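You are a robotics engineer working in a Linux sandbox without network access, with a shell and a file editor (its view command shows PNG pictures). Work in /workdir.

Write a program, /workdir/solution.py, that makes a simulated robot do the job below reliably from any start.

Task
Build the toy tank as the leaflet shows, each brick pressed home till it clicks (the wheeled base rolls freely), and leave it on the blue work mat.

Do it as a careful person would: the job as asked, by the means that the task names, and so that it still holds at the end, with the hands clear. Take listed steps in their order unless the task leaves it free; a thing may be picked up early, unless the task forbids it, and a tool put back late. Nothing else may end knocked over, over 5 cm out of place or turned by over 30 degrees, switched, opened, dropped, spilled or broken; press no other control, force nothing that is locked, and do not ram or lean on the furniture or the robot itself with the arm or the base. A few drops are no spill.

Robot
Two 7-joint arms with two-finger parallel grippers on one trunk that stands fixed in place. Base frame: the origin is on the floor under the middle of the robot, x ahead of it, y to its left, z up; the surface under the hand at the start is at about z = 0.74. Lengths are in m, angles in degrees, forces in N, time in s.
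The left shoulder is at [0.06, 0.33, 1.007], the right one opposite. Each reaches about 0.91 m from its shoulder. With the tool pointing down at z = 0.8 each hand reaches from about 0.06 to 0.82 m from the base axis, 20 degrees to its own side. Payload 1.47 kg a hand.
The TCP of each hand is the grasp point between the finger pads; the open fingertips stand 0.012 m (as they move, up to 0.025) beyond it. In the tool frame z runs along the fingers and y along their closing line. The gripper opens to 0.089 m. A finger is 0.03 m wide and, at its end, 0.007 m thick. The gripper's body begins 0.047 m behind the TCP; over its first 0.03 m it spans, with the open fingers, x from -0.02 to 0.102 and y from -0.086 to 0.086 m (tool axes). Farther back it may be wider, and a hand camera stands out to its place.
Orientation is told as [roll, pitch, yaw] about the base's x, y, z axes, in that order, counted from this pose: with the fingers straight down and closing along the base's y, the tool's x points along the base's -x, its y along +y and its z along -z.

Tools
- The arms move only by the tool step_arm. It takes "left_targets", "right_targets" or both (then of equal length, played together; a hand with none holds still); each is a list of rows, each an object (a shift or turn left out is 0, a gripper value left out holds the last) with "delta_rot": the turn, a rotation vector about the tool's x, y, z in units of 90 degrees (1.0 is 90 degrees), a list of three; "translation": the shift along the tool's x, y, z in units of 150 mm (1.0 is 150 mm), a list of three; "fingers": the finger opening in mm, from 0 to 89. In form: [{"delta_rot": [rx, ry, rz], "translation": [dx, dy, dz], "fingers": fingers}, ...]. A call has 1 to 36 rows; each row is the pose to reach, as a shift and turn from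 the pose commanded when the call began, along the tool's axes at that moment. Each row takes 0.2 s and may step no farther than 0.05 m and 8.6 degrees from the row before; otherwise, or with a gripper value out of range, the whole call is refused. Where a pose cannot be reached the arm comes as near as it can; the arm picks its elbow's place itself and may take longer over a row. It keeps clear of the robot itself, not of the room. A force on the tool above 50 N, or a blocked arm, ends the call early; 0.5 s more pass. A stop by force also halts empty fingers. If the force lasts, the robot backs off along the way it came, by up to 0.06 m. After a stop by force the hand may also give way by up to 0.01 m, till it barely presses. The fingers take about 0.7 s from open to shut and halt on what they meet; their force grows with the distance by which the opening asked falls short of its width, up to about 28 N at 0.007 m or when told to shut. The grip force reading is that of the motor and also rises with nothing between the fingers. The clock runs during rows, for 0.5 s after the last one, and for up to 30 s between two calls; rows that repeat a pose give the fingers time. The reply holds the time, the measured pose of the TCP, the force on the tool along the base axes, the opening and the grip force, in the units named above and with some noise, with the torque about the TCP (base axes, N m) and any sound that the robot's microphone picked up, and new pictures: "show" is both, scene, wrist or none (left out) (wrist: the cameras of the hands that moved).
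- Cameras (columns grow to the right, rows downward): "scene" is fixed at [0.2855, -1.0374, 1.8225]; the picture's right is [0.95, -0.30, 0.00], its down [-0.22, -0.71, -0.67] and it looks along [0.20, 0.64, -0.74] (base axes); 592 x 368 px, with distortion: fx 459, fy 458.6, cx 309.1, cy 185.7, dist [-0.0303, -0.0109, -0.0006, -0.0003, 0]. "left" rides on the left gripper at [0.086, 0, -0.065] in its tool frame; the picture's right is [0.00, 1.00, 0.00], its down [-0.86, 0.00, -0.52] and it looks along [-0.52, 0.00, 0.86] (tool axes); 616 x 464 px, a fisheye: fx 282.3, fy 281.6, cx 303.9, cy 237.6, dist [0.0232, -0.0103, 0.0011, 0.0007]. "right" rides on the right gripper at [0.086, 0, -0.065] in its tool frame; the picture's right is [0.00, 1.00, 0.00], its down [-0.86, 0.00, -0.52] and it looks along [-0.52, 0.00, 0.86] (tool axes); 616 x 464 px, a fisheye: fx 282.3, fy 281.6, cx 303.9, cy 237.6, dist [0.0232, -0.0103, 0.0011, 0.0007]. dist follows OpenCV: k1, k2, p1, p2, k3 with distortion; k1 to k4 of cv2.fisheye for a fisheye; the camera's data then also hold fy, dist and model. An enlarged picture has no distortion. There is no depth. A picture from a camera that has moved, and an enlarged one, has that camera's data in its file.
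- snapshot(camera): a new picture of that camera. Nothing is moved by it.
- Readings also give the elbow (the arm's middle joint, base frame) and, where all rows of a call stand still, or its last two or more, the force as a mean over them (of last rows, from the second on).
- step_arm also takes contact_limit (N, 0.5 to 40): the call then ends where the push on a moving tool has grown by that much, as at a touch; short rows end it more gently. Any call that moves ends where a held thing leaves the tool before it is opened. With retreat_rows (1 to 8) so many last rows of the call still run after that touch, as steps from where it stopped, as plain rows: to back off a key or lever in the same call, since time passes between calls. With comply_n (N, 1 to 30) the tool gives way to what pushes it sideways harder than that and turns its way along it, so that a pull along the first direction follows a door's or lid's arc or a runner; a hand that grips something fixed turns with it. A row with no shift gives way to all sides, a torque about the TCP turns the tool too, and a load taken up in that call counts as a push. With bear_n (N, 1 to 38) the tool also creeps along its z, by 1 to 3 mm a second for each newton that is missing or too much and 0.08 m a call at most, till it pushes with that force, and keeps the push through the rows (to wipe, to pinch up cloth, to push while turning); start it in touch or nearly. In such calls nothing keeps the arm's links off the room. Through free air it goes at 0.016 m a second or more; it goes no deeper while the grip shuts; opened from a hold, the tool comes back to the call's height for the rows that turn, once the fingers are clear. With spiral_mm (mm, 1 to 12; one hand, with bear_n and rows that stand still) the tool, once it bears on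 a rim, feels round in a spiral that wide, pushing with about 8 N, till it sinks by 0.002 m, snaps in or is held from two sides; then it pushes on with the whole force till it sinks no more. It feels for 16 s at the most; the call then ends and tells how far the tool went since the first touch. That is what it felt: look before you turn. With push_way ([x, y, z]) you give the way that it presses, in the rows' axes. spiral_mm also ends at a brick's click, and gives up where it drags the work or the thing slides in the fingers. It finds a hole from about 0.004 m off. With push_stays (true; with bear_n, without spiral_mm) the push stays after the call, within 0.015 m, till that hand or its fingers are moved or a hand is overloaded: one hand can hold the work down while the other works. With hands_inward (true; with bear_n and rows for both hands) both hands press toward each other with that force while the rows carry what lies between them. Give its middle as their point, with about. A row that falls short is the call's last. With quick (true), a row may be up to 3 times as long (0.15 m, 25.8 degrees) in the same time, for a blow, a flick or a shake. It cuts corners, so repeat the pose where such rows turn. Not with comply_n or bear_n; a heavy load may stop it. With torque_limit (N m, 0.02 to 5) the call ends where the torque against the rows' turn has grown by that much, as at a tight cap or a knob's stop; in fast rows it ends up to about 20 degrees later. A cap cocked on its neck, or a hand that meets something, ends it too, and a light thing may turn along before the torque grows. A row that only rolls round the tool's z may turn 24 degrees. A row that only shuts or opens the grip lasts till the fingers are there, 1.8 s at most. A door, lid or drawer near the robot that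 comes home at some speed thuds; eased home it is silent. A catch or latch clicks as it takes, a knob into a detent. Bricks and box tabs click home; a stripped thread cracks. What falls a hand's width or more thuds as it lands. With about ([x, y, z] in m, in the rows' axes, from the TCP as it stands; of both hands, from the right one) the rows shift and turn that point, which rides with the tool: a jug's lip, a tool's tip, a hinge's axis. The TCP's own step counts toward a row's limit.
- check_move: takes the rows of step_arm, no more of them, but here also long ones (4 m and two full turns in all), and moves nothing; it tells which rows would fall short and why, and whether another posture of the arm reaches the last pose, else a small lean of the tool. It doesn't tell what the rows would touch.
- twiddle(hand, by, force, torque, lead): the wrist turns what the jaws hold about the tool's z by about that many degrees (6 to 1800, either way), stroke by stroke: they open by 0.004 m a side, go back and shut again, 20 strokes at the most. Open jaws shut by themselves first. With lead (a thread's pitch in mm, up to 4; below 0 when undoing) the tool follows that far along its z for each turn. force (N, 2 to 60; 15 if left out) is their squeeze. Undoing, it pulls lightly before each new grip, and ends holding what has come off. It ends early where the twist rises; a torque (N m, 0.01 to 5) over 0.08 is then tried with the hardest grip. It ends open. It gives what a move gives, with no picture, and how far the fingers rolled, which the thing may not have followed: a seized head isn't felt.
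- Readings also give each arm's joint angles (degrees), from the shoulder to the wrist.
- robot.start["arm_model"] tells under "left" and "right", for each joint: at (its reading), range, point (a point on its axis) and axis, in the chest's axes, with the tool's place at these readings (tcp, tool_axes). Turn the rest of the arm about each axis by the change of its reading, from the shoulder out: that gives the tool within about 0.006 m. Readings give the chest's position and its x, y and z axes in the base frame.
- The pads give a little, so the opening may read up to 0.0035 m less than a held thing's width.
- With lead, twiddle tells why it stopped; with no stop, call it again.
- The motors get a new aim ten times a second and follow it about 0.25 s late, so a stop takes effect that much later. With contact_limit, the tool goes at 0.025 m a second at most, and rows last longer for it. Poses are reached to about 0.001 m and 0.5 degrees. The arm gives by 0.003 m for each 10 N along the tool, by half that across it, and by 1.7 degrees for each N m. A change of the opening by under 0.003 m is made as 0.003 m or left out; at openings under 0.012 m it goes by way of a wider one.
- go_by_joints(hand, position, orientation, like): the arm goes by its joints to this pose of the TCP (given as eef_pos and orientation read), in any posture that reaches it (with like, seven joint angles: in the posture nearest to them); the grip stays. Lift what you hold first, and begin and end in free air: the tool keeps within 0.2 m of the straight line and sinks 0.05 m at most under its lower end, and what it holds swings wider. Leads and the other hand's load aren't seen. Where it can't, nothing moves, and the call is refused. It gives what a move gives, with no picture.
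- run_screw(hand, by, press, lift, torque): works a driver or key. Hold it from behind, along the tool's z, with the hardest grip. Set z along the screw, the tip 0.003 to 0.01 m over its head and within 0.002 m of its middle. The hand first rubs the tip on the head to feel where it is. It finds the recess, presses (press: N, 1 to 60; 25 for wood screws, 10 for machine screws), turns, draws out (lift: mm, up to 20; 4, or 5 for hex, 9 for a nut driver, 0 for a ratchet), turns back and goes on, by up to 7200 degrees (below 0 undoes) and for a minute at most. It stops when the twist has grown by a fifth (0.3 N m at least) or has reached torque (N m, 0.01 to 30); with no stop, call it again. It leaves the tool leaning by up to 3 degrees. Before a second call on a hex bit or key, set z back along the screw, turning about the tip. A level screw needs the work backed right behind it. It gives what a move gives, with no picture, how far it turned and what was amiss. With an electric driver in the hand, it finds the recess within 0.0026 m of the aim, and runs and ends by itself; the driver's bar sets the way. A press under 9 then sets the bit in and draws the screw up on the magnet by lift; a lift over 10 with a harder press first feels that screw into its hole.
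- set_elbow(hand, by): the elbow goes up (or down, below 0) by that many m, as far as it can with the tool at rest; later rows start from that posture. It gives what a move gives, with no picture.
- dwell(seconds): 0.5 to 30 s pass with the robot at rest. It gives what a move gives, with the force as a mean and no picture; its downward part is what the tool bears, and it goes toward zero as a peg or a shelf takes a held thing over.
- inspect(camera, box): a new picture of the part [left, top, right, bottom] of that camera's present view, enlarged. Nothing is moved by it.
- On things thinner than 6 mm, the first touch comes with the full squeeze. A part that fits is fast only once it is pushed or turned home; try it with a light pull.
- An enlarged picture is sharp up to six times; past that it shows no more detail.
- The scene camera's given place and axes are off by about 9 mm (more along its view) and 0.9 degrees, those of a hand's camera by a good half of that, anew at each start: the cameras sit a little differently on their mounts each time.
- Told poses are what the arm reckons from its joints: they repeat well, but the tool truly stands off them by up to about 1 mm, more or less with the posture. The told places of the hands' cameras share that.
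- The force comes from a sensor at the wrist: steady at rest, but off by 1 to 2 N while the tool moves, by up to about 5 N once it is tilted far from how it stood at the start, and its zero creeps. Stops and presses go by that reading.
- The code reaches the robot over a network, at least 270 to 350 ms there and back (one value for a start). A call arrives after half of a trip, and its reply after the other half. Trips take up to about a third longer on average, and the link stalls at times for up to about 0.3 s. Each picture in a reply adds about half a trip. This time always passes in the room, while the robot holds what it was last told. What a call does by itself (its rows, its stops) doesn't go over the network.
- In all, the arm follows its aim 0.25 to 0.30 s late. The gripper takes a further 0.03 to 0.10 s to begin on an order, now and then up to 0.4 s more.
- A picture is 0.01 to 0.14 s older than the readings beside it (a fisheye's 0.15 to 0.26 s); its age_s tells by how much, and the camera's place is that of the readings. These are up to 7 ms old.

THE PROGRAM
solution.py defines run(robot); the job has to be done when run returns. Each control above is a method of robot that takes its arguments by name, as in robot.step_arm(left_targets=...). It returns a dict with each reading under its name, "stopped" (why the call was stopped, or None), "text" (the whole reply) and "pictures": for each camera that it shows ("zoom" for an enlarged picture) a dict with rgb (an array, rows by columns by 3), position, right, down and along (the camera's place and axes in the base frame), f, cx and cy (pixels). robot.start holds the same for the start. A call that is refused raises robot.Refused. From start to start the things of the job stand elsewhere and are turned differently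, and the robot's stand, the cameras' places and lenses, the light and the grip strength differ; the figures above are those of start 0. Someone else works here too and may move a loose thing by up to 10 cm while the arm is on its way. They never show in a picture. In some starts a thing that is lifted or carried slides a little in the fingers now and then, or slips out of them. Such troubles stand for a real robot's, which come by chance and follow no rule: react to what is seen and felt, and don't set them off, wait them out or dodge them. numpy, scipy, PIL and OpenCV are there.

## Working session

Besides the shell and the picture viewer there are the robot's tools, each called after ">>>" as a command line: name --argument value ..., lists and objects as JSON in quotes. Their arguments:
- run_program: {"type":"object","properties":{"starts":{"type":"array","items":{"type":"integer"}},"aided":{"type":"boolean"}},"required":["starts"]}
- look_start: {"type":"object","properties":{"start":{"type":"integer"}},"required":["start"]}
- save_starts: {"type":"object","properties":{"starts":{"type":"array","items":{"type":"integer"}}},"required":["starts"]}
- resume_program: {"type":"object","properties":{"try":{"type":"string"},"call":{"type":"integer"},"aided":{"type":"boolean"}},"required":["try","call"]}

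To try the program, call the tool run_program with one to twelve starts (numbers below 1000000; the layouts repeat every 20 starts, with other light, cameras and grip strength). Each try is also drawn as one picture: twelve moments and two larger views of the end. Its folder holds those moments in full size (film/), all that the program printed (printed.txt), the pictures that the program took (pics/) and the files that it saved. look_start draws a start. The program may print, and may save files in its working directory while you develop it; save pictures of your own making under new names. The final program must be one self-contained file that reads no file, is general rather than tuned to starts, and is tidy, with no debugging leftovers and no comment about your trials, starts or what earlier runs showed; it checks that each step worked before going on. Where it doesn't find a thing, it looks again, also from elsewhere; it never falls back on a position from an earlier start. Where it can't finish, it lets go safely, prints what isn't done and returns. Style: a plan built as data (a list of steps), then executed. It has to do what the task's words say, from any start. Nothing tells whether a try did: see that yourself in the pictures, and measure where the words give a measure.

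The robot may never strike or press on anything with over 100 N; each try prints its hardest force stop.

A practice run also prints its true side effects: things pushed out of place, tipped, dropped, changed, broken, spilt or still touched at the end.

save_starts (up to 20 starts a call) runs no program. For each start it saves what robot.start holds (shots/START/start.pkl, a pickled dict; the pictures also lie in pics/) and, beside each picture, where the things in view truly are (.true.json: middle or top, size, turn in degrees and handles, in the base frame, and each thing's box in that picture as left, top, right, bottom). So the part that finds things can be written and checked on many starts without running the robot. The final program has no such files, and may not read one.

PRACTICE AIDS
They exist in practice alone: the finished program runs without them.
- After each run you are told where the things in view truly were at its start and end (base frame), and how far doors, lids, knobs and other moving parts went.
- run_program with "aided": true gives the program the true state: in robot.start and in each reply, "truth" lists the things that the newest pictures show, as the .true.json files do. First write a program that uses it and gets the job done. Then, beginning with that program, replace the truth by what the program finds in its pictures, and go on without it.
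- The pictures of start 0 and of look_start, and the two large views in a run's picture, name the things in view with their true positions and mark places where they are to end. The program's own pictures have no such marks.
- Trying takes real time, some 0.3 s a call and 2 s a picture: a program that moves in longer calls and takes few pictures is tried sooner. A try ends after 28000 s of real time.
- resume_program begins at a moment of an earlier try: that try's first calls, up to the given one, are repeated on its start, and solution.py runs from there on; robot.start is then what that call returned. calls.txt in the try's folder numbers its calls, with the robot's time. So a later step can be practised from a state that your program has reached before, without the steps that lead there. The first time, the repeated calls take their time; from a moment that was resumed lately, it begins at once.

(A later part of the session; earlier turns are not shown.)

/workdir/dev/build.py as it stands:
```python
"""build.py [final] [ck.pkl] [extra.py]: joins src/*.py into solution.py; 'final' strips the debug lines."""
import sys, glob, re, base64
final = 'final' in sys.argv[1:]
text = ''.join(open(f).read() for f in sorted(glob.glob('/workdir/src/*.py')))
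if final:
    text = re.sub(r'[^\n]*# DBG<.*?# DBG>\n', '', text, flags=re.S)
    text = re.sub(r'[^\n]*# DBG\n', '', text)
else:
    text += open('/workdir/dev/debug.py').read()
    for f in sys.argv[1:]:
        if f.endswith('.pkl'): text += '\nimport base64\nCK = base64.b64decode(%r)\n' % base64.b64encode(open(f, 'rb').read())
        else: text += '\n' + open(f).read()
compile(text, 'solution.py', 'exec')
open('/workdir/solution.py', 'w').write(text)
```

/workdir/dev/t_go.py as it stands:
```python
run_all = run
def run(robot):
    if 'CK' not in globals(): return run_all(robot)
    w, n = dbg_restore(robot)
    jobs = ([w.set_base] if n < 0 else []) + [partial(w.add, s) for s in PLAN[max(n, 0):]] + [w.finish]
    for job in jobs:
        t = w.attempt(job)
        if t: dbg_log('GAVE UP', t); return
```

>>> run_program --starts '[120,121,122,123,124,125,126,127,128,129,130,133]'

```text
start 120: the program ran to its end; ended at 1615 s after 827 calls; force stops 0; side effects: none; picture: runs/062_start120/film.png
truly, at the start (base frame, m): blue work mat top [0.55, -0.05, 0.742], turned -90.0 degrees; dark grey wheeled base middle [0.597, -0.353, 0.758], turned -108.0 degrees; black two-by-six building plate middle [0.627, 0.26, 0.745], turned -119.0 degrees; black two-by-six building plate middle [0.474, 0.16, 0.745], turned -174.0 degrees; black two-by-six building plate middle [0.407, -0.54, 0.745], turned -137.0 degrees; green two-by-six brick middle [0.494, 0.366, 0.752], turned 9.0 degrees; green two-by-six brick middle [0.46, 0.249, 0.752], turned -108.0 degrees; yellow round brick middle [0.404, 0.291, 0.752], turned 81.0 degrees; yellow round brick middle [0.372, -0.111, 0.752], turned 147.0 degrees; green two-by-four sloped brick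 middle [0.758, 0.2, 0.752], turned 133.0 degrees; beige two-by-four building plate middle [0.468, -0.423, 0.745], turned 150.0 degrees; grey round brick middle [0.586, 0.146, 0.752], turned -159.0 degrees; light green two-by-four sloped brick middle [0.365, 0.051, 0.752], turned -152.0 degrees; light green two-by-four brick middle [0.499, 0.54, 0.752], turned -86.0 degrees; brown round brick middle [0.567, -0.241, 0.752], turned 120.0 degrees; dark grey one-by-eight brick middle [0.382, -0.33, 0.752], turned 70.0 degrees
truly, at the end (base frame, m): blue work mat top [0.55, -0.05, 0.742], turned -90.0 degrees; dark grey wheeled base middle [0.533, -0.077, 0.76], turned -62.0 degrees; black two-by-six building plate middle [0.556, -0.119, 0.779], turned -152.0 degrees; black two-by-six building plate middle [0.511, -0.035, 0.779], turned -152.0 degrees; black two-by-six building plate middle [0.533, -0.077, 0.779], turned -152.0 degrees; green two-by-six brick middle [0.554, -0.048, 0.792], turned 118.0 degrees; green two-by-six brick middle [0.498, -0.078, 0.792], turned -62.0 degrees; yellow round brick middle [0.595, -0.107, 0.792], turned 63.0 degrees; yellow round brick middle [0.525, -0.145, 0.792], turned 100.0 degrees; green two-by-four sloped brick middle [0.556, -0.119, 0.792], turned -62.0 degrees; beige two-by-four building plate middle [0.511, -0.035, 0.805], turned -152.0 degrees; grey round brick middle [0.546, -0.116, 0.811], turned -175.0 degrees; light green two-by-four sloped brick middle [0.541, -0.091, 0.811], turned -62.0 degrees; light green two-by-four brick middle [0.526, -0.063, 0.811], turned 28.0 degrees; brown round brick middle [0.511, -0.035, 0.818], turned -151.0 degrees; dark grey one-by-eight brick middle [0.542, -0.109, 0.831], turned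 118.0 degrees
The tank stands on the mat, and all 19 parts clicked home.

start 121: the program ran to its end; ended at 1657 s after 863 calls; force stops 0; side effects: none; picture: runs/062_start121/film.png
truly, at the start (base frame, m): blue work mat top [0.6, 0.0, 0.742], turned -90.0 degrees; dark grey wheeled base middle [0.545, -0.279, 0.758], turned 31.0 degrees; black two-by-six building plate middle [0.599, 0.473, 0.745], turned -172.0 degrees; black two-by-six building plate middle [0.58, 0.204, 0.745], turned 61.0 degrees; black two-by-six building plate middle [0.409, -0.117, 0.745], turned 97.0 degrees; green two-by-six brick middle [0.696, 0.349, 0.752], turned 148.0 degrees; green two-by-six brick middle [0.449, 0.165, 0.752], turned 16.0 degrees; yellow round brick middle [0.417, 0.327, 0.752], turned 35.0 degrees; yellow round brick middle [0.461, -0.434, 0.752], turned 139.0 degrees; green two-by-four sloped brick middle [0.667, 0.224, 0.752], turned -134.0 degrees; beige two-by-four building plate middle [0.545, -0.449, 0.745], turned -152.0 degrees; grey round brick middle [0.487, 0.346, 0.752], turned -27.0 degrees; light green two-by-four sloped brick middle [0.711, -0.221, 0.752], turned -29.0 degrees; light green two-by-four brick middle [0.418, 0.417, 0.752], turned 110.0 degrees; brown round brick middle [0.436, -0.026, 0.752], turned 103.0 degrees; dark grey one-by-eight brick middle [0.42, -0.247, 0.752], turned 96.0 degrees
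truly, at the end (base frame, m): blue work mat top [0.6, 0.0, 0.742], turned -90.0 degrees; dark grey wheeled base middle [0.593, -0.013, 0.76], turned 121.0 degrees; black two-by-six building plate middle [0.618, -0.055, 0.779], turned 31.0 degrees; black two-by-six building plate middle [0.568, 0.028, 0.779], turned 31.0 degrees; black two-by-six building plate middle [0.593, -0.013, 0.779], turned 31.0 degrees; green two-by-six brick middle [0.612, 0.017, 0.792], turned -59.0 degrees; green two-by-six brick middle [0.557, -0.016, 0.792], turned 121.0 degrees; yellow round brick middle [0.656, -0.041, 0.792], turned 22.0 degrees; yellow round brick middle [0.587, -0.082, 0.792], turned -175.0 degrees; green two-by-four sloped brick middle [0.618, -0.055, 0.792], turned -59.0 degrees; beige two-by-four building plate middle [0.568, 0.028, 0.805], turned -149.0 degrees; grey round brick middle [0.607, -0.052, 0.811], turned -29.0 degrees; light green two-by-four sloped brick middle [0.601, -0.027, 0.811], turned -59.0 degrees; light green two-by-four brick middle [0.585, 0.0, 0.811], turned -149.0 degrees; brown round brick middle [0.568, 0.028, 0.818], turned 121.0 degrees; dark grey one-by-eight brick middle [0.603, -0.045, 0.831], turned 121.0 degrees
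The tank stands on the mat, and all 19 parts clicked home.

start 122: the program ran to its end; ended at 1625 s after 859 calls; force stops 0; side effects: none; picture: runs/062_start122/film.png
truly, at the start (base frame, m): blue work mat top [0.45, -0.1, 0.742], turned -90.0 degrees; dark grey wheeled base middle [0.613, -0.382, 0.758], turned 103.0 degrees; black two-by-six building plate middle [0.534, 0.212, 0.745], turned 10.0 degrees; black two-by-six building plate middle [0.346, 0.199, 0.745], turned -105.0 degrees; black two-by-six building plate middle [0.296, -0.335, 0.745], turned 125.0 degrees; green two-by-six brick middle [0.329, 0.314, 0.752], turned -99.0 degrees; green two-by-six brick middle [0.463, 0.082, 0.752], turned -179.0 degrees; yellow round brick middle [0.334, 0.453, 0.752], turned 101.0 degrees; yellow round brick middle [0.372, -0.383, 0.752], turned -85.0 degrees; green two-by-four sloped brick middle [0.286, -0.016, 0.752], turned -95.0 degrees; beige two-by-four building plate middle [0.457, -0.551, 0.745], turned -159.0 degrees; grey round brick middle [0.249, 0.202, 0.752], turned 117.0 degrees; light green two-by-four sloped brick middle [0.48, -0.4, 0.752], turned 79.0 degrees; light green two-by-four brick middle [0.263, 0.107, 0.752], turned -76.0 degrees; brown round brick middle [0.265, -0.437, 0.752], turned -130.0 degrees; dark grey one-by-eight brick middle [0.264, -0.143, 0.752], turned 130.0 degrees
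truly, at the end (base frame, m): dark grey wheeled base middle [0.458, -0.115, 0.76], turned 120.0 degrees; black two-by-six building plate middle [0.482, -0.157, 0.779], turned -150.0 degrees; black two-by-six building plate middle [0.434, -0.074, 0.779], turned -150.0 degrees; black two-by-six building plate middle [0.458, -0.115, 0.779], turned -150.0 degrees; green two-by-six brick middle [0.478, -0.086, 0.792], turned -60.0 degrees; green two-by-six brick middle [0.422, -0.118, 0.792], turned -60.0 degrees; yellow round brick middle [0.521, -0.144, 0.792], turned 85.0 degrees; yellow round brick middle [0.451, -0.184, 0.792], turned -41.0 degrees; green two-by-four sloped brick middle [0.482, -0.157, 0.792], turned -60.0 degrees; beige two-by-four building plate middle [0.434, -0.074, 0.805], turned -150.0 degrees; grey round brick middle [0.471, -0.154, 0.811], turned 72.0 degrees; light green two-by-four sloped brick middle [0.466, -0.129, 0.811], turned -60.0 degrees; light green two-by-four brick middle [0.45, -0.102, 0.811], turned 30.0 degrees; brown round brick middle [0.434, -0.074, 0.818], turned 30.0 degrees; dark grey one-by-eight brick middle [0.467, -0.147, 0.831], turned 120.0 degrees; light green one-by-three brick middle [0.461, -0.104, 0.831], turned -60.0 degrees
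The tank stands on the mat, and all 19 parts clicked home.

start 123: the program ran to its end; ended at 1414 s after 716 calls; force stops 0; side effects: none; picture: runs/062_start123/film.png
truly, at the start (base frame, m): blue work mat top [0.55, -0.15, 0.742], turned -90.0 degrees; dark grey wheeled base middle [0.654, -0.408, 0.758], turned 161.0 degrees; black two-by-six building plate middle [0.526, 0.368, 0.745], turned 159.0 degrees; black two-by-six building plate middle [0.533, 0.252, 0.745], turned -70.0 degrees; black two-by-six building plate middle [0.392, -0.118, 0.746], turned 36.0 degrees; green two-by-six brick middle [0.66, 0.2, 0.752], turned -171.0 degrees; green two-by-six brick middle [0.502, 0.076, 0.752], turned -94.0 degrees; yellow round brick middle [0.376, 0.229, 0.752], turned 95.0 degrees; yellow round brick middle [0.409, -0.511, 0.752], turned -36.0 degrees; green two-by-four sloped brick middle [0.456, 0.25, 0.752], turned 25.0 degrees; beige two-by-four building plate middle [0.494, -0.632, 0.745], turned -76.0 degrees; grey round brick middle [0.647, 0.253, 0.752], turned 128.0 degrees; light green two-by-four sloped brick middle [0.518, -0.351, 0.752], turned -172.0 degrees; light green two-by-four brick middle [0.427, 0.15, 0.752], turned 174.0 degrees; brown round brick middle [0.621, -0.537, 0.752], turned 52.0 degrees; dark grey one-by-eight brick middle [0.442, -0.318, 0.752], turned -58.0 degrees
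truly, at the end (base frame, m): dark grey wheeled base middle [0.532, -0.166, 0.76], turned 108.0 degrees; black two-by-six building plate middle [0.548, -0.212, 0.779], turned 18.0 degrees; black two-by-six building plate middle [0.517, -0.12, 0.779], turned -162.0 degrees; black two-by-six building plate middle [0.532, -0.166, 0.779], turned 18.0 degrees; green two-by-six brick middle [0.558, -0.141, 0.792], turned -72.0 degrees; green two-by-six brick middle [0.497, -0.161, 0.792], turned -72.0 degrees; yellow round brick middle [0.588, -0.207, 0.792], turned 69.0 degrees; yellow round brick middle [0.512, -0.232, 0.792], turned 12.0 degrees; green two-by-four sloped brick middle [0.548, -0.212, 0.792], turned -72.0 degrees; beige two-by-four building plate middle [0.518, -0.12, 0.805], turned -162.0 degrees; grey round brick middle [0.537, -0.206, 0.811], turned 117.0 degrees; light green two-by-four sloped brick middle [0.538, -0.181, 0.811], turned -72.0 degrees; light green two-by-four brick middle [0.528, -0.151, 0.811], turned -162.0 degrees; brown round brick middle [0.518, -0.12, 0.818], turned -162.0 degrees; dark grey one-by-eight brick middle [0.535, -0.199, 0.831], turned 108.0 degrees; light green one-by-three brick middle [0.538, -0.156, 0.831], turned -72.0 degrees
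The tank stands on the mat, and all 19 parts clicked home.

start 124: the program ran to its end; ended at 1887 s after 984 calls; force stops 1, the hardest at 50 N; side effects: none; picture: runs/062_start124/film.png
truly, at the start (base frame, m): blue work mat top [0.55, 0.0, 0.742], turned -90.0 degrees; dark grey wheeled base middle [0.605, -0.283, 0.758], turned -70.0 degrees; black two-by-six building plate middle [0.575, 0.434, 0.745], turned 43.0 degrees; black two-by-six building plate middle [0.413, 0.064, 0.747], turned 5.0 degrees; black two-by-six building plate middle [0.534, -0.071, 0.747], turned -51.0 degrees; green two-by-six brick middle [0.392, 0.552, 0.752], turned 46.0 degrees; green two-by-six brick middle [0.641, 0.207, 0.752], turned -58.0 degrees; yellow round brick middle [0.555, 0.209, 0.752], turned 27.0 degrees; yellow round brick middle [0.366, -0.252, 0.752], turned -40.0 degrees; green two-by-four sloped brick middle [0.482, 0.202, 0.752], turned 97.0 degrees; beige two-by-four building plate middle [0.474, -0.363, 0.745], turned 89.0 degrees; grey round brick middle [0.483, 0.369, 0.752], turned 71.0 degrees; light green two-by-four sloped brick middle [0.404, -0.46, 0.752], turned 139.0 degrees; light green two-by-four brick middle [0.756, 0.307, 0.752], turned -50.0 degrees; brown round brick middle [0.556, -0.417, 0.752], turned 46.0 degrees; dark grey one-by-eight brick middle [0.362, -0.147, 0.752], turned -72.0 degrees
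truly, at the end (base frame, m): blue work mat top [0.55, 0.0, 0.742], turned -90.0 degrees; dark grey wheeled base middle [0.566, 0.035, 0.76], turned -53.0 degrees; black two-by-six building plate middle [0.595, -0.004, 0.779], turned 37.0 degrees; black two-by-six building plate middle [0.566, 0.035, 0.779], turned -143.0 degrees; black two-by-six building plate middle [0.538, 0.073, 0.779], turned -143.0 degrees; green two-by-six brick middle [0.582, 0.067, 0.792], turned 127.0 degrees; green two-by-six brick middle [0.531, 0.028, 0.792], turned -53.0 degrees; yellow round brick middle [0.632, 0.014, 0.792], turned 48.0 degrees; yellow round brick middle [0.568, -0.034, 0.792], turned -18.0 degrees; green two-by-four sloped brick middle [0.595, -0.004, 0.792], turned -53.0 degrees; beige two-by-four building plate middle [0.538, 0.073, 0.805], turned -143.0 degrees; grey round brick middle [0.584, -0.002, 0.811], turned 48.0 degrees; light green two-by-four sloped brick middle [0.576, 0.022, 0.811], turned -53.0 degrees; light green two-by-four brick middle [0.557, 0.048, 0.811], turned 37.0 degrees; brown round brick middle [0.538, 0.073, 0.818], turned -143.0 degrees; dark grey one-by-eight brick middle [0.579, 0.004, 0.831], turned -53.0 degrees
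The tank stands on the mat, and all 19 parts clicked home.

start 125: the program ran to its end; ended at 1262 s after 647 calls; force stops 0; side effects: none; picture: runs/062_start125/film.png
truly, at the start (base frame, m): blue work mat top [0.45, -0.15, 0.742], turned -90.0 degrees; dark grey wheeled base middle [0.563, -0.482, 0.758], turned -173.0 degrees; black two-by-six building plate middle [0.387, 0.265, 0.745], turned 99.0 degrees; black two-by-six building plate middle [0.413, 0.113, 0.745], turned -134.0 degrees; black two-by-six building plate middle [0.298, -0.364, 0.745], turned 39.0 degrees; green two-by-six brick middle [0.556, 0.158, 0.752], turned -102.0 degrees; green two-by-six brick middle [0.532, 0.03, 0.752], turned -9.0 degrees; yellow round brick middle [0.255, -0.277, 0.752], turned 140.0 degrees; yellow round brick middle [0.308, -0.298, 0.752], turned -6.0 degrees; green two-by-four sloped brick middle [0.326, 0.125, 0.752], turned 19.0 degrees; beige two-by-four building plate middle [0.449, -0.612, 0.745], turned 46.0 degrees; grey round brick middle [0.325, 0.344, 0.752], turned 112.0 degrees; light green two-by-four sloped brick middle [0.452, -0.355, 0.752], turned -98.0 degrees; light green two-by-four brick middle [0.464, 0.246, 0.752], turned -154.0 degrees; brown round brick middle [0.386, -0.47, 0.752], turned 155.0 degrees; dark grey one-by-eight brick middle [0.267, -0.144, 0.752], turned -123.0 degrees
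truly, at the end (base frame, m): dark grey wheeled base middle [0.476, -0.172, 0.76], turned -72.0 degrees; black two-by-six building plate middle [0.492, -0.217, 0.779], turned 18.0 degrees; black two-by-six building plate middle [0.461, -0.126, 0.779], turned -162.0 degrees; black two-by-six building plate middle [0.477, -0.172, 0.779], turned 18.0 degrees; green two-by-six brick middle [0.502, -0.146, 0.792], turned -72.0 degrees; green two-by-six brick middle [0.441, -0.167, 0.792], turned -72.0 degrees; yellow round brick middle [0.456, -0.238, 0.792], turned 143.0 degrees; yellow round brick middle [0.532, -0.212, 0.792], turned 13.0 degrees; green two-by-four sloped brick middle [0.492, -0.217, 0.792], turned -72.0 degrees; beige two-by-four building plate middle [0.461, -0.126, 0.805], turned 18.0 degrees; grey round brick middle [0.482, -0.212, 0.811], turned 71.0 degrees; light green two-by-four sloped brick middle [0.482, -0.187, 0.811], turned -72.0 degrees; light green two-by-four brick middle [0.472, -0.156, 0.811], turned -162.0 degrees; dark grey one-by-eight brick middle [0.479, -0.204, 0.83], turned -72.0 degrees; light green one-by-three brick middle [0.482, -0.161, 0.831], turned -72.0 degrees; black round brick middle [0.446, -0.156, 0.85], turned -109.0 degrees
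The tank stands on the mat, and all 19 parts clicked home.

start 126: the program ran to its end; ended at 1836 s after 923 calls; force stops 0; side effects: none; picture: runs/062_start126/film.png
truly, at the start (base frame, m): blue work mat top [0.55, 0.0, 0.742], turned -90.0 degrees; dark grey wheeled base middle [0.619, -0.326, 0.758], turned -12.0 degrees; black two-by-six building plate middle [0.646, 0.464, 0.745], turned 162.0 degrees; black two-by-six building plate middle [0.497, 0.239, 0.745], turned 91.0 degrees; black two-by-six building plate middle [0.344, -0.182, 0.745], turned -74.0 degrees; green two-by-six brick middle [0.542, 0.383, 0.752], turned -77.0 degrees; green two-by-six brick middle [0.396, 0.212, 0.752], turned -165.0 degrees; yellow round brick middle [0.382, 0.443, 0.752], turned -113.0 degrees; yellow round brick middle [0.605, -0.447, 0.752], turned 105.0 degrees; green two-by-four sloped brick middle [0.409, 0.332, 0.752], turned 180.0 degrees; beige two-by-four building plate middle [0.377, -0.341, 0.745], turned 159.0 degrees; grey round brick middle [0.381, 0.027, 0.752], turned 51.0 degrees; light green two-by-four sloped brick middle [0.548, -0.219, 0.752], turned 57.0 degrees; light green two-by-four brick middle [0.49, 0.541, 0.752], turned -7.0 degrees; brown round brick middle [0.627, -0.208, 0.752], turned -76.0 degrees; dark grey one-by-eight brick middle [0.435, -0.223, 0.752], turned 116.0 degrees
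truly, at the end (base frame, m): blue work mat top [0.55, 0.0, 0.742], turned -90.0 degrees; dark grey wheeled base middle [0.546, -0.019, 0.76], turned -59.0 degrees; black two-by-six building plate middle [0.571, -0.06, 0.779], turned -149.0 degrees; black two-by-six building plate middle [0.522, 0.022, 0.779], turned 31.0 degrees; black two-by-six building plate middle [0.546, -0.019, 0.779], turned -149.0 degrees; green two-by-six brick middle [0.566, 0.012, 0.792], turned -59.0 degrees; green two-by-six brick middle [0.511, -0.021, 0.792], turned -59.0 degrees; yellow round brick middle [0.61, -0.046, 0.792], turned -127.0 degrees; yellow round brick middle [0.541, -0.087, 0.792], turned 151.0 degrees; green two-by-four sloped brick middle [0.571, -0.06, 0.792], turned -59.0 degrees; beige two-by-four building plate middle [0.522, 0.022, 0.805], turned -149.0 degrees; grey round brick middle [0.56, -0.057, 0.811], turned 37.0 degrees; light green two-by-four sloped brick middle [0.555, -0.032, 0.811], turned -59.0 degrees; light green two-by-four brick middle [0.538, -0.005, 0.811], turned 31.0 degrees; brown round brick middle [0.522, 0.022, 0.818], turned 121.0 degrees; dark grey one-by-eight brick middle [0.556, -0.05, 0.831], turned -59.0 degrees
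The tank stands on the mat, and all 19 parts clicked home.

start 127: the program ran to its end; ended at 1807 s after 907 calls; force stops 0; side effects: none; picture: runs/062_start127/film.png
truly, at the start (base frame, m): blue work mat top [0.6, -0.1, 0.742], turned -90.0 degrees; dark grey wheeled base middle [0.614, -0.509, 0.758], turned -5.0 degrees; black two-by-six building plate middle [0.53, 0.482, 0.745], turned -16.0 degrees; black two-by-six building plate middle [0.637, 0.124, 0.745], turned -87.0 degrees; black two-by-six building plate middle [0.529, -0.37, 0.745], turned 159.0 degrees; green two-by-six brick middle [0.61, 0.274, 0.752], turned -85.0 degrees; green two-by-six brick middle [0.694, 0.265, 0.752], turned -105.0 degrees; yellow round brick middle [0.487, 0.089, 0.752], turned 170.0 degrees; yellow round brick middle [0.588, -0.591, 0.752], turned -78.0 degrees; green two-by-four sloped brick middle [0.551, 0.321, 0.752], turned -13.0 degrees; beige two-by-four building plate middle [0.751, -0.368, 0.745], turned -100.0 degrees; grey round brick middle [0.46, 0.242, 0.752], turned -110.0 degrees; light green two-by-four sloped brick middle [0.415, -0.307, 0.752], turned 39.0 degrees; light green two-by-four brick middle [0.564, 0.118, 0.752], turned -31.0 degrees; brown round brick middle [0.487, -0.468, 0.752], turned -108.0 degrees; dark grey one-by-eight brick middle [0.437, -0.03, 0.752], turned 76.0 degrees
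truly, at the end (base frame, m): blue work mat top [0.6, -0.1, 0.742], turned -90.0 degrees; dark grey wheeled base middle [0.589, -0.118, 0.76], turned 113.0 degrees; black two-by-six building plate middle [0.608, -0.162, 0.779], turned -157.0 degrees; black two-by-six building plate middle [0.57, -0.074, 0.779], turned -157.0 degrees; black two-by-six building plate middle [0.589, -0.118, 0.779], turned -157.0 degrees; green two-by-six brick middle [0.554, -0.116, 0.792], turned 113.0 degrees; green two-by-six brick middle [0.612, -0.091, 0.792], turned -67.0 degrees; yellow round brick middle [0.574, -0.185, 0.792], turned -55.0 degrees; green two-by-four sloped brick middle [0.608, -0.162, 0.792], turned -67.0 degrees; beige two-by-four building plate middle [0.571, -0.074, 0.805], turned -157.0 degrees; grey round brick middle [0.598, -0.158, 0.811], turned -147.0 degrees; light green two-by-four sloped brick middle [0.596, -0.133, 0.811], turned -67.0 degrees; light green two-by-four brick middle [0.583, -0.103, 0.811], turned 23.0 degrees; brown round brick middle [0.571, -0.074, 0.818], turned 23.0 degrees; dark grey one-by-eight brick middle [0.594, -0.151, 0.831], turned 113.0 degrees; light green one-by-three brick middle [0.594, -0.108, 0.831], turned 113.0 degrees
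The tank stands on the mat, and all 19 parts clicked home.

start 128: the program ran to its end; ended at 1837 s after 1004 calls; force stops 0; side effects: none; picture: runs/062_start128/film.png
truly, at the start (base frame, m): blue work mat top [0.5, -0.1, 0.742], turned -90.0 degrees; dark grey wheeled base middle [0.651, -0.411, 0.758], turned -26.0 degrees; black two-by-six building plate middle [0.617, 0.111, 0.745], turned 67.0 degrees; black two-by-six building plate middle [0.37, 0.051, 0.745], turned -118.0 degrees; black two-by-six building plate middle [0.332, -0.233, 0.745], turned -145.0 degrees; green two-by-six brick middle [0.453, 0.184, 0.752], turned -8.0 degrees; green two-by-six brick middle [0.5, 0.104, 0.752], turned -19.0 degrees; yellow round brick middle [0.287, 0.136, 0.752], turned -134.0 degrees; yellow round brick middle [0.453, -0.419, 0.752], turned -137.0 degrees; green two-by-four sloped brick middle [0.32, -0.093, 0.752], turned -110.0 degrees; beige two-by-four building plate middle [0.531, -0.535, 0.745], turned -128.0 degrees; grey round brick middle [0.477, 0.311, 0.752], turned -32.0 degrees; light green two-by-four sloped brick middle [0.512, -0.309, 0.752], turned 111.0 degrees; light green two-by-four brick middle [0.388, 0.398, 0.752], turned -110.0 degrees; brown round brick middle [0.4, -0.333, 0.752], turned 124.0 degrees; dark grey one-by-eight brick middle [0.373, -0.535, 0.752], turned -102.0 degrees
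truly, at the end (base frame, m): blue work mat top [0.5, -0.1, 0.742], turned -90.0 degrees; dark grey wheeled base middle [0.491, -0.128, 0.76], turned -66.0 degrees; black two-by-six building plate middle [0.51, -0.172, 0.779], turned 24.0 degrees; black two-by-six building plate middle [0.472, -0.084, 0.779], turned -156.0 degrees; black two-by-six building plate middle [0.491, -0.128, 0.779], turned -156.0 degrees; green two-by-six brick middle [0.514, -0.101, 0.792], turned 114.0 degrees; green two-by-six brick middle [0.455, -0.126, 0.792], turned 114.0 degrees; yellow round brick middle [0.55, -0.164, 0.792], turned -170.0 degrees; yellow round brick middle [0.477, -0.195, 0.792], turned -84.0 degrees; green two-by-four sloped brick middle [0.51, -0.172, 0.792], turned -66.0 degrees; beige two-by-four building plate middle [0.472, -0.084, 0.805], turned -156.0 degrees; grey round brick middle [0.5, -0.168, 0.811], turned -52.0 degrees; light green two-by-four sloped brick middle [0.497, -0.143, 0.811], turned -66.0 degrees; light green two-by-four brick middle [0.485, -0.113, 0.811], turned 24.0 degrees; brown round brick middle [0.472, -0.084, 0.818], turned -156.0 degrees; dark grey one-by-eight brick middle [0.496, -0.161, 0.83], turned 114.0 degrees
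The tank stands on the mat with all parts flush. Clicks that were not heard: 1.

start 129: the program ran to its end; ended at 1724 s after 905 calls; force stops 0; side effects: none; picture: runs/062_start129/film.png
truly, at the start (base frame, m): blue work mat top [0.6, -0.05, 0.742], turned -90.0 degrees; dark grey wheeled base middle [0.654, -0.375, 0.758], turned 160.0 degrees; black two-by-six building plate middle [0.616, 0.202, 0.745], turned -4.0 degrees; black two-by-six building plate middle [0.429, 0.089, 0.745], turned -11.0 degrees; black two-by-six building plate middle [0.603, -0.236, 0.745], turned 115.0 degrees; green two-by-six brick middle [0.687, 0.127, 0.752], turned 36.0 degrees; green two-by-six brick middle [0.654, 0.271, 0.752], turned -164.0 degrees; yellow round brick middle [0.438, -0.244, 0.752], turned 162.0 degrees; yellow round brick middle [0.719, -0.244, 0.752], turned -118.0 degrees; green two-by-four sloped brick middle [0.545, 0.407, 0.752], turned -19.0 degrees; beige two-by-four building plate middle [0.468, -0.412, 0.745], turned -13.0 degrees; grey round brick middle [0.47, -0.097, 0.752], turned 10.0 degrees; light green two-by-four sloped brick middle [0.416, -0.038, 0.752], turned -63.0 degrees; light green two-by-four brick middle [0.466, 0.372, 0.752], turned 112.0 degrees; brown round brick middle [0.423, -0.101, 0.752], turned 15.0 degrees; dark grey one-by-eight brick middle [0.483, -0.282, 0.752], turned -94.0 degrees
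truly, at the end (base frame, m): blue work mat top [0.6, -0.05, 0.742], turned -90.0 degrees; dark grey wheeled base middle [0.59, -0.035, 0.76], turned 119.0 degrees; black two-by-six building plate middle [0.613, -0.077, 0.779], turned 29.0 degrees; black two-by-six building plate middle [0.567, 0.008, 0.779], turned 29.0 degrees; black two-by-six building plate middle [0.59, -0.035, 0.779], turned -151.0 degrees; green two-by-six brick middle [0.555, -0.036, 0.792], turned 119.0 degrees; green two-by-six brick middle [0.611, -0.005, 0.792], turned -61.0 degrees; yellow round brick middle [0.582, -0.103, 0.792], turned 176.0 degrees; yellow round brick middle [0.652, -0.065, 0.792], turned -153.0 degrees; green two-by-four sloped brick middle [0.613, -0.077, 0.792], turned -61.0 degrees; beige two-by-four building plate middle [0.567, 0.008, 0.805], turned 29.0 degrees; grey round brick middle [0.603, -0.073, 0.811], turned -126.0 degrees; light green two-by-four sloped brick middle [0.598, -0.049, 0.811], turned -61.0 degrees; light green two-by-four brick middle [0.583, -0.02, 0.811], turned -151.0 degrees; brown round brick middle [0.567, 0.008, 0.818], turned -61.0 degrees; dark grey one-by-eight brick middle [0.599, -0.066, 0.831], turned -61.0 degrees
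The tank stands on the mat, and all 19 parts clicked home.

start 130: the program ran to its end; ended at 1495 s after 775 calls; force stops 0; side effects: none; picture: runs/062_start130/film.png
truly, at the start (base frame, m): blue work mat top [0.5, -0.1, 0.742], turned -90.0 degrees; dark grey wheeled base middle [0.593, -0.414, 0.758], turned -7.0 degrees; black two-by-six building plate middle [0.383, 0.347, 0.745], turned 156.0 degrees; black two-by-six building plate middle [0.344, -0.02, 0.745], turned -64.0 degrees; black two-by-six building plate middle [0.3, -0.38, 0.745], turned -87.0 degrees; green two-by-six brick middle [0.614, 0.091, 0.752], turned 98.0 degrees; green two-by-six brick middle [0.521, 0.085, 0.752], turned 62.0 degrees; yellow round brick middle [0.466, 0.263, 0.752], turned -146.0 degrees; yellow round brick middle [0.462, -0.312, 0.752], turned 7.0 degrees; green two-by-four sloped brick middle [0.426, 0.183, 0.752], turned 144.0 degrees; beige two-by-four building plate middle [0.447, -0.523, 0.745], turned 94.0 degrees; grey round brick middle [0.322, 0.165, 0.752], turned 5.0 degrees; light green two-by-four sloped brick middle [0.526, -0.262, 0.752], turned -76.0 degrees; light green two-by-four brick middle [0.63, 0.251, 0.752], turned 128.0 degrees; brown round brick middle [0.399, -0.296, 0.752], turned -32.0 degrees; dark grey one-by-eight brick middle [0.398, -0.587, 0.752], turned -84.0 degrees
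truly, at the end (base frame, m): dark grey wheeled base middle [0.485, -0.106, 0.76], turned 118.0 degrees; black two-by-six building plate middle [0.507, -0.149, 0.779], turned 28.0 degrees; black two-by-six building plate middle [0.463, -0.064, 0.779], turned -152.0 degrees; black two-by-six building plate middle [0.485, -0.106, 0.779], turned 28.0 degrees; green two-by-six brick middle [0.506, -0.077, 0.792], turned 118.0 degrees; green two-by-six brick middle [0.449, -0.107, 0.792], turned 118.0 degrees; yellow round brick middle [0.546, -0.137, 0.792], turned -164.0 degrees; yellow round brick middle [0.475, -0.174, 0.792], turned 35.0 degrees; green two-by-four sloped brick middle [0.507, -0.149, 0.792], turned -62.0 degrees; beige two-by-four building plate middle [0.463, -0.064, 0.805], turned -152.0 degrees; grey round brick middle [0.496, -0.145, 0.811], turned -28.0 degrees; light green two-by-four sloped brick middle [0.492, -0.12, 0.811], turned -62.0 degrees; light green two-by-four brick middle [0.477, -0.092, 0.811], turned -152.0 degrees; brown round brick middle [0.463, -0.064, 0.818], turned 118.0 degrees; dark grey one-by-eight brick middle [0.493, -0.138, 0.831], turned 118.0 degrees; light green one-by-three brick middle [0.488, -0.095, 0.831], turned -62.0 degrees
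The tank stands on the mat, and all 19 parts clicked home.

start 133: the program ran to its end; ended at 1453 s after 759 calls; force stops 0; side effects: none; picture: runs/062_start133/film.png
truly, at the start (base frame, m): blue work mat top [0.55, -0.15, 0.742], turned -90.0 degrees; dark grey wheeled base middle [0.597, -0.446, 0.758], turned -46.0 degrees; black two-by-six building plate middle [0.371, 0.051, 0.745], turned -123.0 degrees; black two-by-six building plate middle [0.358, -0.157, 0.745], turned 93.0 degrees; black two-by-six building plate middle [0.42, -0.3, 0.746], turned 6.0 degrees; green two-by-six brick middle [0.664, 0.249, 0.752], turned 102.0 degrees; green two-by-six brick middle [0.481, 0.117, 0.752], turned 82.0 degrees; yellow round brick middle [0.535, 0.029, 0.752], turned -28.0 degrees; yellow round brick middle [0.419, -0.579, 0.752], turned -152.0 degrees; green two-by-four sloped brick middle [0.419, 0.316, 0.752], turned 150.0 degrees; beige two-by-four building plate middle [0.47, -0.578, 0.745], turned 83.0 degrees; grey round brick middle [0.386, -0.075, 0.752], turned 100.0 degrees; light green two-by-four sloped brick middle [0.65, -0.3, 0.753], turned 0.0 degrees; light green two-by-four brick middle [0.385, 0.147, 0.752], turned 158.0 degrees; brown round brick middle [0.326, -0.277, 0.752], turned -44.0 degrees; dark grey one-by-eight brick middle [0.381, -0.431, 0.752], turned -5.0 degrees
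truly, at the end (base frame, m): blue work mat top [0.55, -0.15, 0.742], turned -90.0 degrees; dark grey wheeled base middle [0.53, -0.144, 0.76], turned -68.0 degrees; black two-by-six building plate middle [0.548, -0.188, 0.779], turned -158.0 degrees; black two-by-six building plate middle [0.53, -0.144, 0.779], turned 22.0 degrees; black two-by-six building plate middle [0.512, -0.099, 0.779], turned 22.0 degrees; green two-by-six brick middle [0.554, -0.117, 0.792], turned 112.0 degrees; green two-by-six brick middle [0.494, -0.141, 0.792], turned 112.0 degrees; yellow round brick middle [0.588, -0.18, 0.792], turned -36.0 degrees; yellow round brick middle [0.514, -0.211, 0.792], turned -101.0 degrees; green two-by-four sloped brick middle [0.548, -0.188, 0.792], turned -68.0 degrees; beige two-by-four building plate middle [0.512, -0.099, 0.805], turned -158.0 degrees; grey round brick middle [0.538, -0.184, 0.811], turned 92.0 degrees; light green two-by-four sloped brick middle [0.536, -0.159, 0.811], turned -68.0 degrees; light green two-by-four brick middle [0.524, -0.129, 0.811], turned -158.0 degrees; brown round brick middle [0.512, -0.099, 0.818], turned 22.0 degrees; dark grey one-by-eight brick middle [0.535, -0.176, 0.831], turned 112.0 degrees
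The tank stands on the mat, and all 19 parts clicked home.
```

```bash
cd /workdir; ls runs/062_start128; head -c 600 runs/062_start128/calls.txt; echo; ls runs/062_start128/pics | wc -l; ls runs/062_start128/pics | tail -4; ls runs/062_start128/film
```

```text
calls.txt
film
film.png
pics
printed.txt
solution.py
1 0.2 s snapshot
2 0.7 s snapshot
3 2.0 s set_elbow
4 2.5 s snapshot
5 4.0 s set_elbow
6 4.4 s snapshot
7 6.8 s step_arm
8 8.8 s step_arm
9 10.9 s step_arm
10 13.5 s step_arm
11 15.2 s step_arm
12 15.5 s snapshot
13 18.1 s step_arm
14 20.6 s step_arm
15 24.0 s step_arm
16 25.4 s step_arm
17 27.6 s step_arm
18 29.4 s step_arm
19 31.5 s step_arm
20 33.6 s step_arm
21 33.9 s snapshot
22 36.1 s step_arm
23 38.1 s step_arm
24 38.4 s snapshot
25 40.7 s step_arm
26 41.0 s snapshot
27 43.2 s step_arm
28 45.6 s step_arm
29 46.0 s snapshot
30 48.0 s step_arm
31 48.4 s snapshot
32 50.6 s step_arm
33 53.0
316
982_zoom.json
982_zoom.png
995_zoom.json
995_zoom.png
00_0s.png
01_53s.png
02_102s.png
03_166s.png
04_260s.png
05_407s.png
06_659s.png
07_813s.png
08_1001s.png
09_1234s.png
10_1520s.png
11_1837s.png
```

View /workdir/runs/062_start128/film.png

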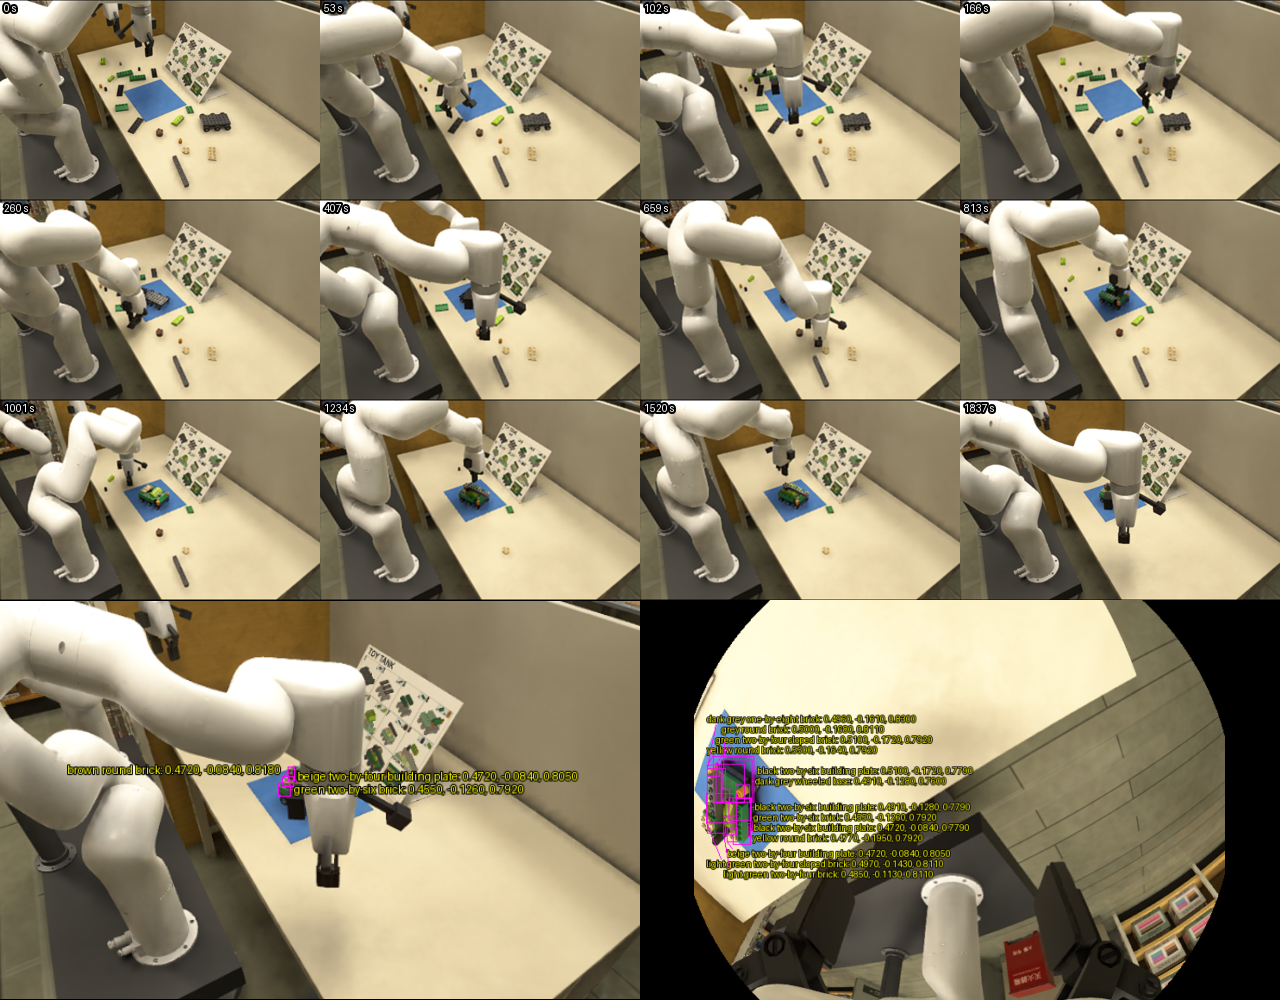

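```bash
cd /workdir; python dev/build.py dev/t_go.py; grep -v step_arm runs/062_start128/calls.txt | awk '$2>1100 && $2<1650' | tr '\n' ';' | cut -c1-1500
```

```text
607 1113.9 s inspect;619 1137.4 s inspect;621 1141.5 s inspect;629 1157.2 s inspect;639 1176.9 s inspect;642 1184.7 s set_elbow;643 1185.0 s inspect;652 1203.5 s inspect;663 1225.2 s inspect;666 1230.2 s inspect;682 1257.9 s inspect;684 1260.9 s inspect;700 1289.5 s inspect;717 1319.5 s inspect;733 1347.4 s inspect;749 1375.9 s inspect;765 1404.9 s inspect;782 1435.6 s inspect;798 1463.4 s inspect;814 1491.9 s inspect;830 1520.3 s inspect;846 1549.2 s inspect;863 1580.3 s inspect;874 1599.2 s inspect;885 1617.7 s inspect;896 1636.5 s inspect;
```

>>> run_program --starts '[128]'

```text
start 128: the program ran to its end; ended at 1545 s after 841 calls; force stops 1, the hardest at 50 N; side effects: none; picture: runs/063_start128/film.png
truly, at the start (base frame, m): blue work mat top [0.5, -0.1, 0.742], turned -90.0 degrees; dark grey wheeled base middle [0.651, -0.411, 0.758], turned -26.0 degrees; black two-by-six building plate middle [0.617, 0.111, 0.745], turned 67.0 degrees; black two-by-six building plate middle [0.37, 0.051, 0.745], turned -118.0 degrees; black two-by-six building plate middle [0.332, -0.233, 0.745], turned -145.0 degrees; green two-by-six brick middle [0.453, 0.184, 0.752], turned -8.0 degrees; green two-by-six brick middle [0.5, 0.104, 0.752], turned -19.0 degrees; yellow round brick middle [0.287, 0.136, 0.752], turned -134.0 degrees; yellow round brick middle [0.453, -0.419, 0.752], turned -137.0 degrees; green two-by-four sloped brick middle [0.32, -0.093, 0.752], turned -110.0 degrees; beige two-by-four building plate middle [0.531, -0.535, 0.745], turned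 -128.0 degrees; grey round brick middle [0.477, 0.311, 0.752], turned -32.0 degrees; light green two-by-four sloped brick middle [0.512, -0.309, 0.752], turned 111.0 degrees; light green two-by-four brick middle [0.388, 0.398, 0.752], turned -110.0 degrees; brown round brick middle [0.4, -0.333, 0.752], turned 124.0 degrees; dark grey one-by-eight brick middle [0.373, -0.535, 0.752], turned -102.0 degrees
truly, at the end (base frame, m): blue work mat top [0.5, -0.1, 0.742], turned -90.0 degrees; dark grey wheeled base middle [0.473, -0.13, 0.76], turned -63.0 degrees; black two-by-six building plate middle [0.451, -0.088, 0.779], turned 27.0 degrees; black two-by-six building plate middle [0.495, -0.173, 0.779], turned -153.0 degrees; black two-by-six building plate middle [0.473, -0.13, 0.779], turned -153.0 degrees; green two-by-six brick middle [0.452, -0.159, 0.792], turned -63.0 degrees; green two-by-six brick middle [0.509, -0.13, 0.792], turned -63.0 degrees; yellow round brick middle [0.412, -0.098, 0.792], turned 148.0 degrees; yellow round brick middle [0.484, -0.062, 0.792], turned -141.0 degrees; green two-by-four sloped brick middle [0.451, -0.088, 0.792], turned 117.0 degrees; beige two-by-four building plate middle [0.495, -0.173, 0.805], turned -153.0 degrees; grey round brick middle [0.462, -0.091, 0.811], turned -51.0 degrees; light green two-by-four sloped brick middle [0.466, -0.116, 0.811], turned 117.0 degrees; light green two-by-four brick middle [0.48, -0.145, 0.811], turned -153.0 degrees; brown round brick middle [0.495, -0.173, 0.818], turned 27.0 degrees; dark grey one-by-eight brick middle [0.466, -0.098, 0.831], turned -63.0 degrees
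The tank stands on the mat, and all 19 parts clicked home.
```

```bash
cd /workdir && ls runs/062_start128/pics | grep png | awk -F_ '$1>=590 && $1<=1000' | tr '\n' ' '; cat dev/mont.py | head -20; P=runs/062_start128/pics; python dev/mont.py 5 300 $(for n in 607 619 621 629 639 643 652 663 666 682 684 700 717 733 749; do ls $P/${n}_zoom.png; done)
```

```text
601_zoom.png 612_zoom.png 624_zoom.png 627_zoom.png 636_zoom.png 648_zoom.png 654_zoom.png 666_zoom.png 678_zoom.png 680_zoom.png 688_zoom.png 699_zoom.png 703_zoom.png 712_zoom.png 723_zoom.png 726_zoom.png 743_zoom.png 745_zoom.png 761_zoom.png 779_zoom.png 795_zoom.png 812_zoom.png 828_zoom.png 845_zoom.png 862_zoom.png 878_zoom.png 895_zoom.png 911_zoom.png 928_zoom.png 939_zoom.png 951_zoom.png 962_zoom.png 972_zoom.png 982_zoom.png 995_zoom.png import sys
from PIL import Image
def mont(fs,out='/tmp/m.png',cols=3,size=None):
    ims=[Image.open(f).convert('RGB') for f in fs]
    if size: ims=[i.resize((size,int(size*i.height/i.width)),Image.LANCZOS) for i in ims]
    w=max(i.width for i in ims);h=max(i.height for i in ims)
    cols=min(cols,len(ims))
    W=Image.new('RGB',(w*cols,h*((len(ims)+cols-1)//cols)))
    for k,i in enumerate(ims): W.paste(i,((k%cols)*w,(k//cols)*h))
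    W.save(out)
if __name__=='__main__':
    mont(sys.argv[3:],cols=int(sys.argv[1]),size=int(sys.argv[2]) or None)ls: cannot access 'runs/062_start128/pics/607_zoom.png': No such file or directory
ls: cannot access 'runs/062_start128/pics/619_zoom.png': No such file or directory
ls: cannot access 'runs/062_start128/pics/621_zoom.png': No such file or directory
ls: cannot access 'runs/062_start128/pics/629_zoom.png': No such file or directory
ls: cannot access 'runs/062_start128/pics/639_zoom.png': No such file or directory
ls: cannot access 'runs/062_start128/pics/643_zoom.png': No such file or directory
ls: cannot access 'runs/062_start128/pics/652_zoom.png': No such file or directory
ls: cannot access 'runs/062_start128/pics/663_zoom.png': No such file or directory
ls: cannot access 'runs/062_start128/pics/682_zoom.png': No such file or directory
ls: cannot access 'runs/062_start128/pics/684_zoom.png': No such file or directory
ls: cannot access 'runs/062_start128/pics/700_zoom.png': No such file or directory
ls: cannot access 'runs/062_start128/pics/717_zoom.png': No such file or directory
ls: cannot access 'runs/062_start128/pics/733_zoom.png': No such file or directory
ls: cannot access 'runs/062_start128/pics/749_zoom.png': No such file or directory
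```

View /tmp/m.png

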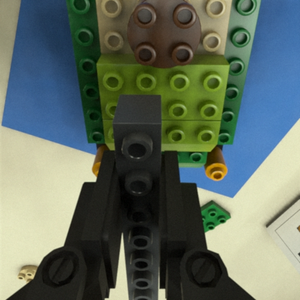

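```bash
cd /workdir && P=runs/062_start128/pics; python dev/mont.py 4 380 $(for n in 678 680 688 699 703 712 723 726 743 745 761 779; do ls $P/${n}_zoom.png; done); sed -n '607,700p' runs/062_start128/calls.txt | awk '{printf "%s:%s%s ", $1,$2,($4=="step_arm"?"":"("$4")")}'
```

```text
607:1113.9(inspect) 608:1116.9 609:1118.8 610:1120.5 611:1121.9 612:1123.8 613:1128.7 614:1130.5 615:1132.2 616:1133.7 617:1135.4 618:1137.0 619:1137.4(inspect) 620:1141.1 621:1141.5(inspect) 622:1143.5 623:1146.9 624:1148.4 625:1150.2 626:1151.8 627:1154.0 628:1156.9 629:1157.2(inspect) 630:1159.9 631:1161.8 632:1163.6 633:1165.1 634:1166.9 635:1171.8 636:1173.3 637:1174.9 638:1176.6 639:1176.9(inspect) 640:1180.6 641:1183.5 642:1184.7(set_elbow) 643:1185.0(inspect) 644:1187.9 645:1191.5 646:1193.0 647:1194.8 648:1196.5 649:1198.6 650:1200.7 651:1203.2 652:1203.5(inspect) 653:1206.1 654:1207.9 655:1209.8 656:1211.3 657:1213.1 658:1218.0 659:1219.8 660:1221.7 661:1223.4 662:1224.9 663:1225.2(inspect) 664:1228.2 665:1229.9 666:1230.2(inspect) 667:1232.6 668:1234.1 669:1235.5 670:1237.4 671:1239.2 672:1241.1 673:1242.9 674:1244.8 675:1246.6 676:1248.9 677:1250.5 678:1252.0 679:1254.1 680:1255.7 681:1257.6 682:1257.9(inspect) 683:1260.6 684:1260.9(inspect) 685:1263.9 686:1265.4 687:1266.8 688:1268.6 689:1270.5 690:1272.4 691:1274.2 692:1276.0 693:1277.9 694:1280.2 695:1281.8 696:1283.2 697:1285.5 698:1287.1 699:1289.2 700:1289.5(inspect) 
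```

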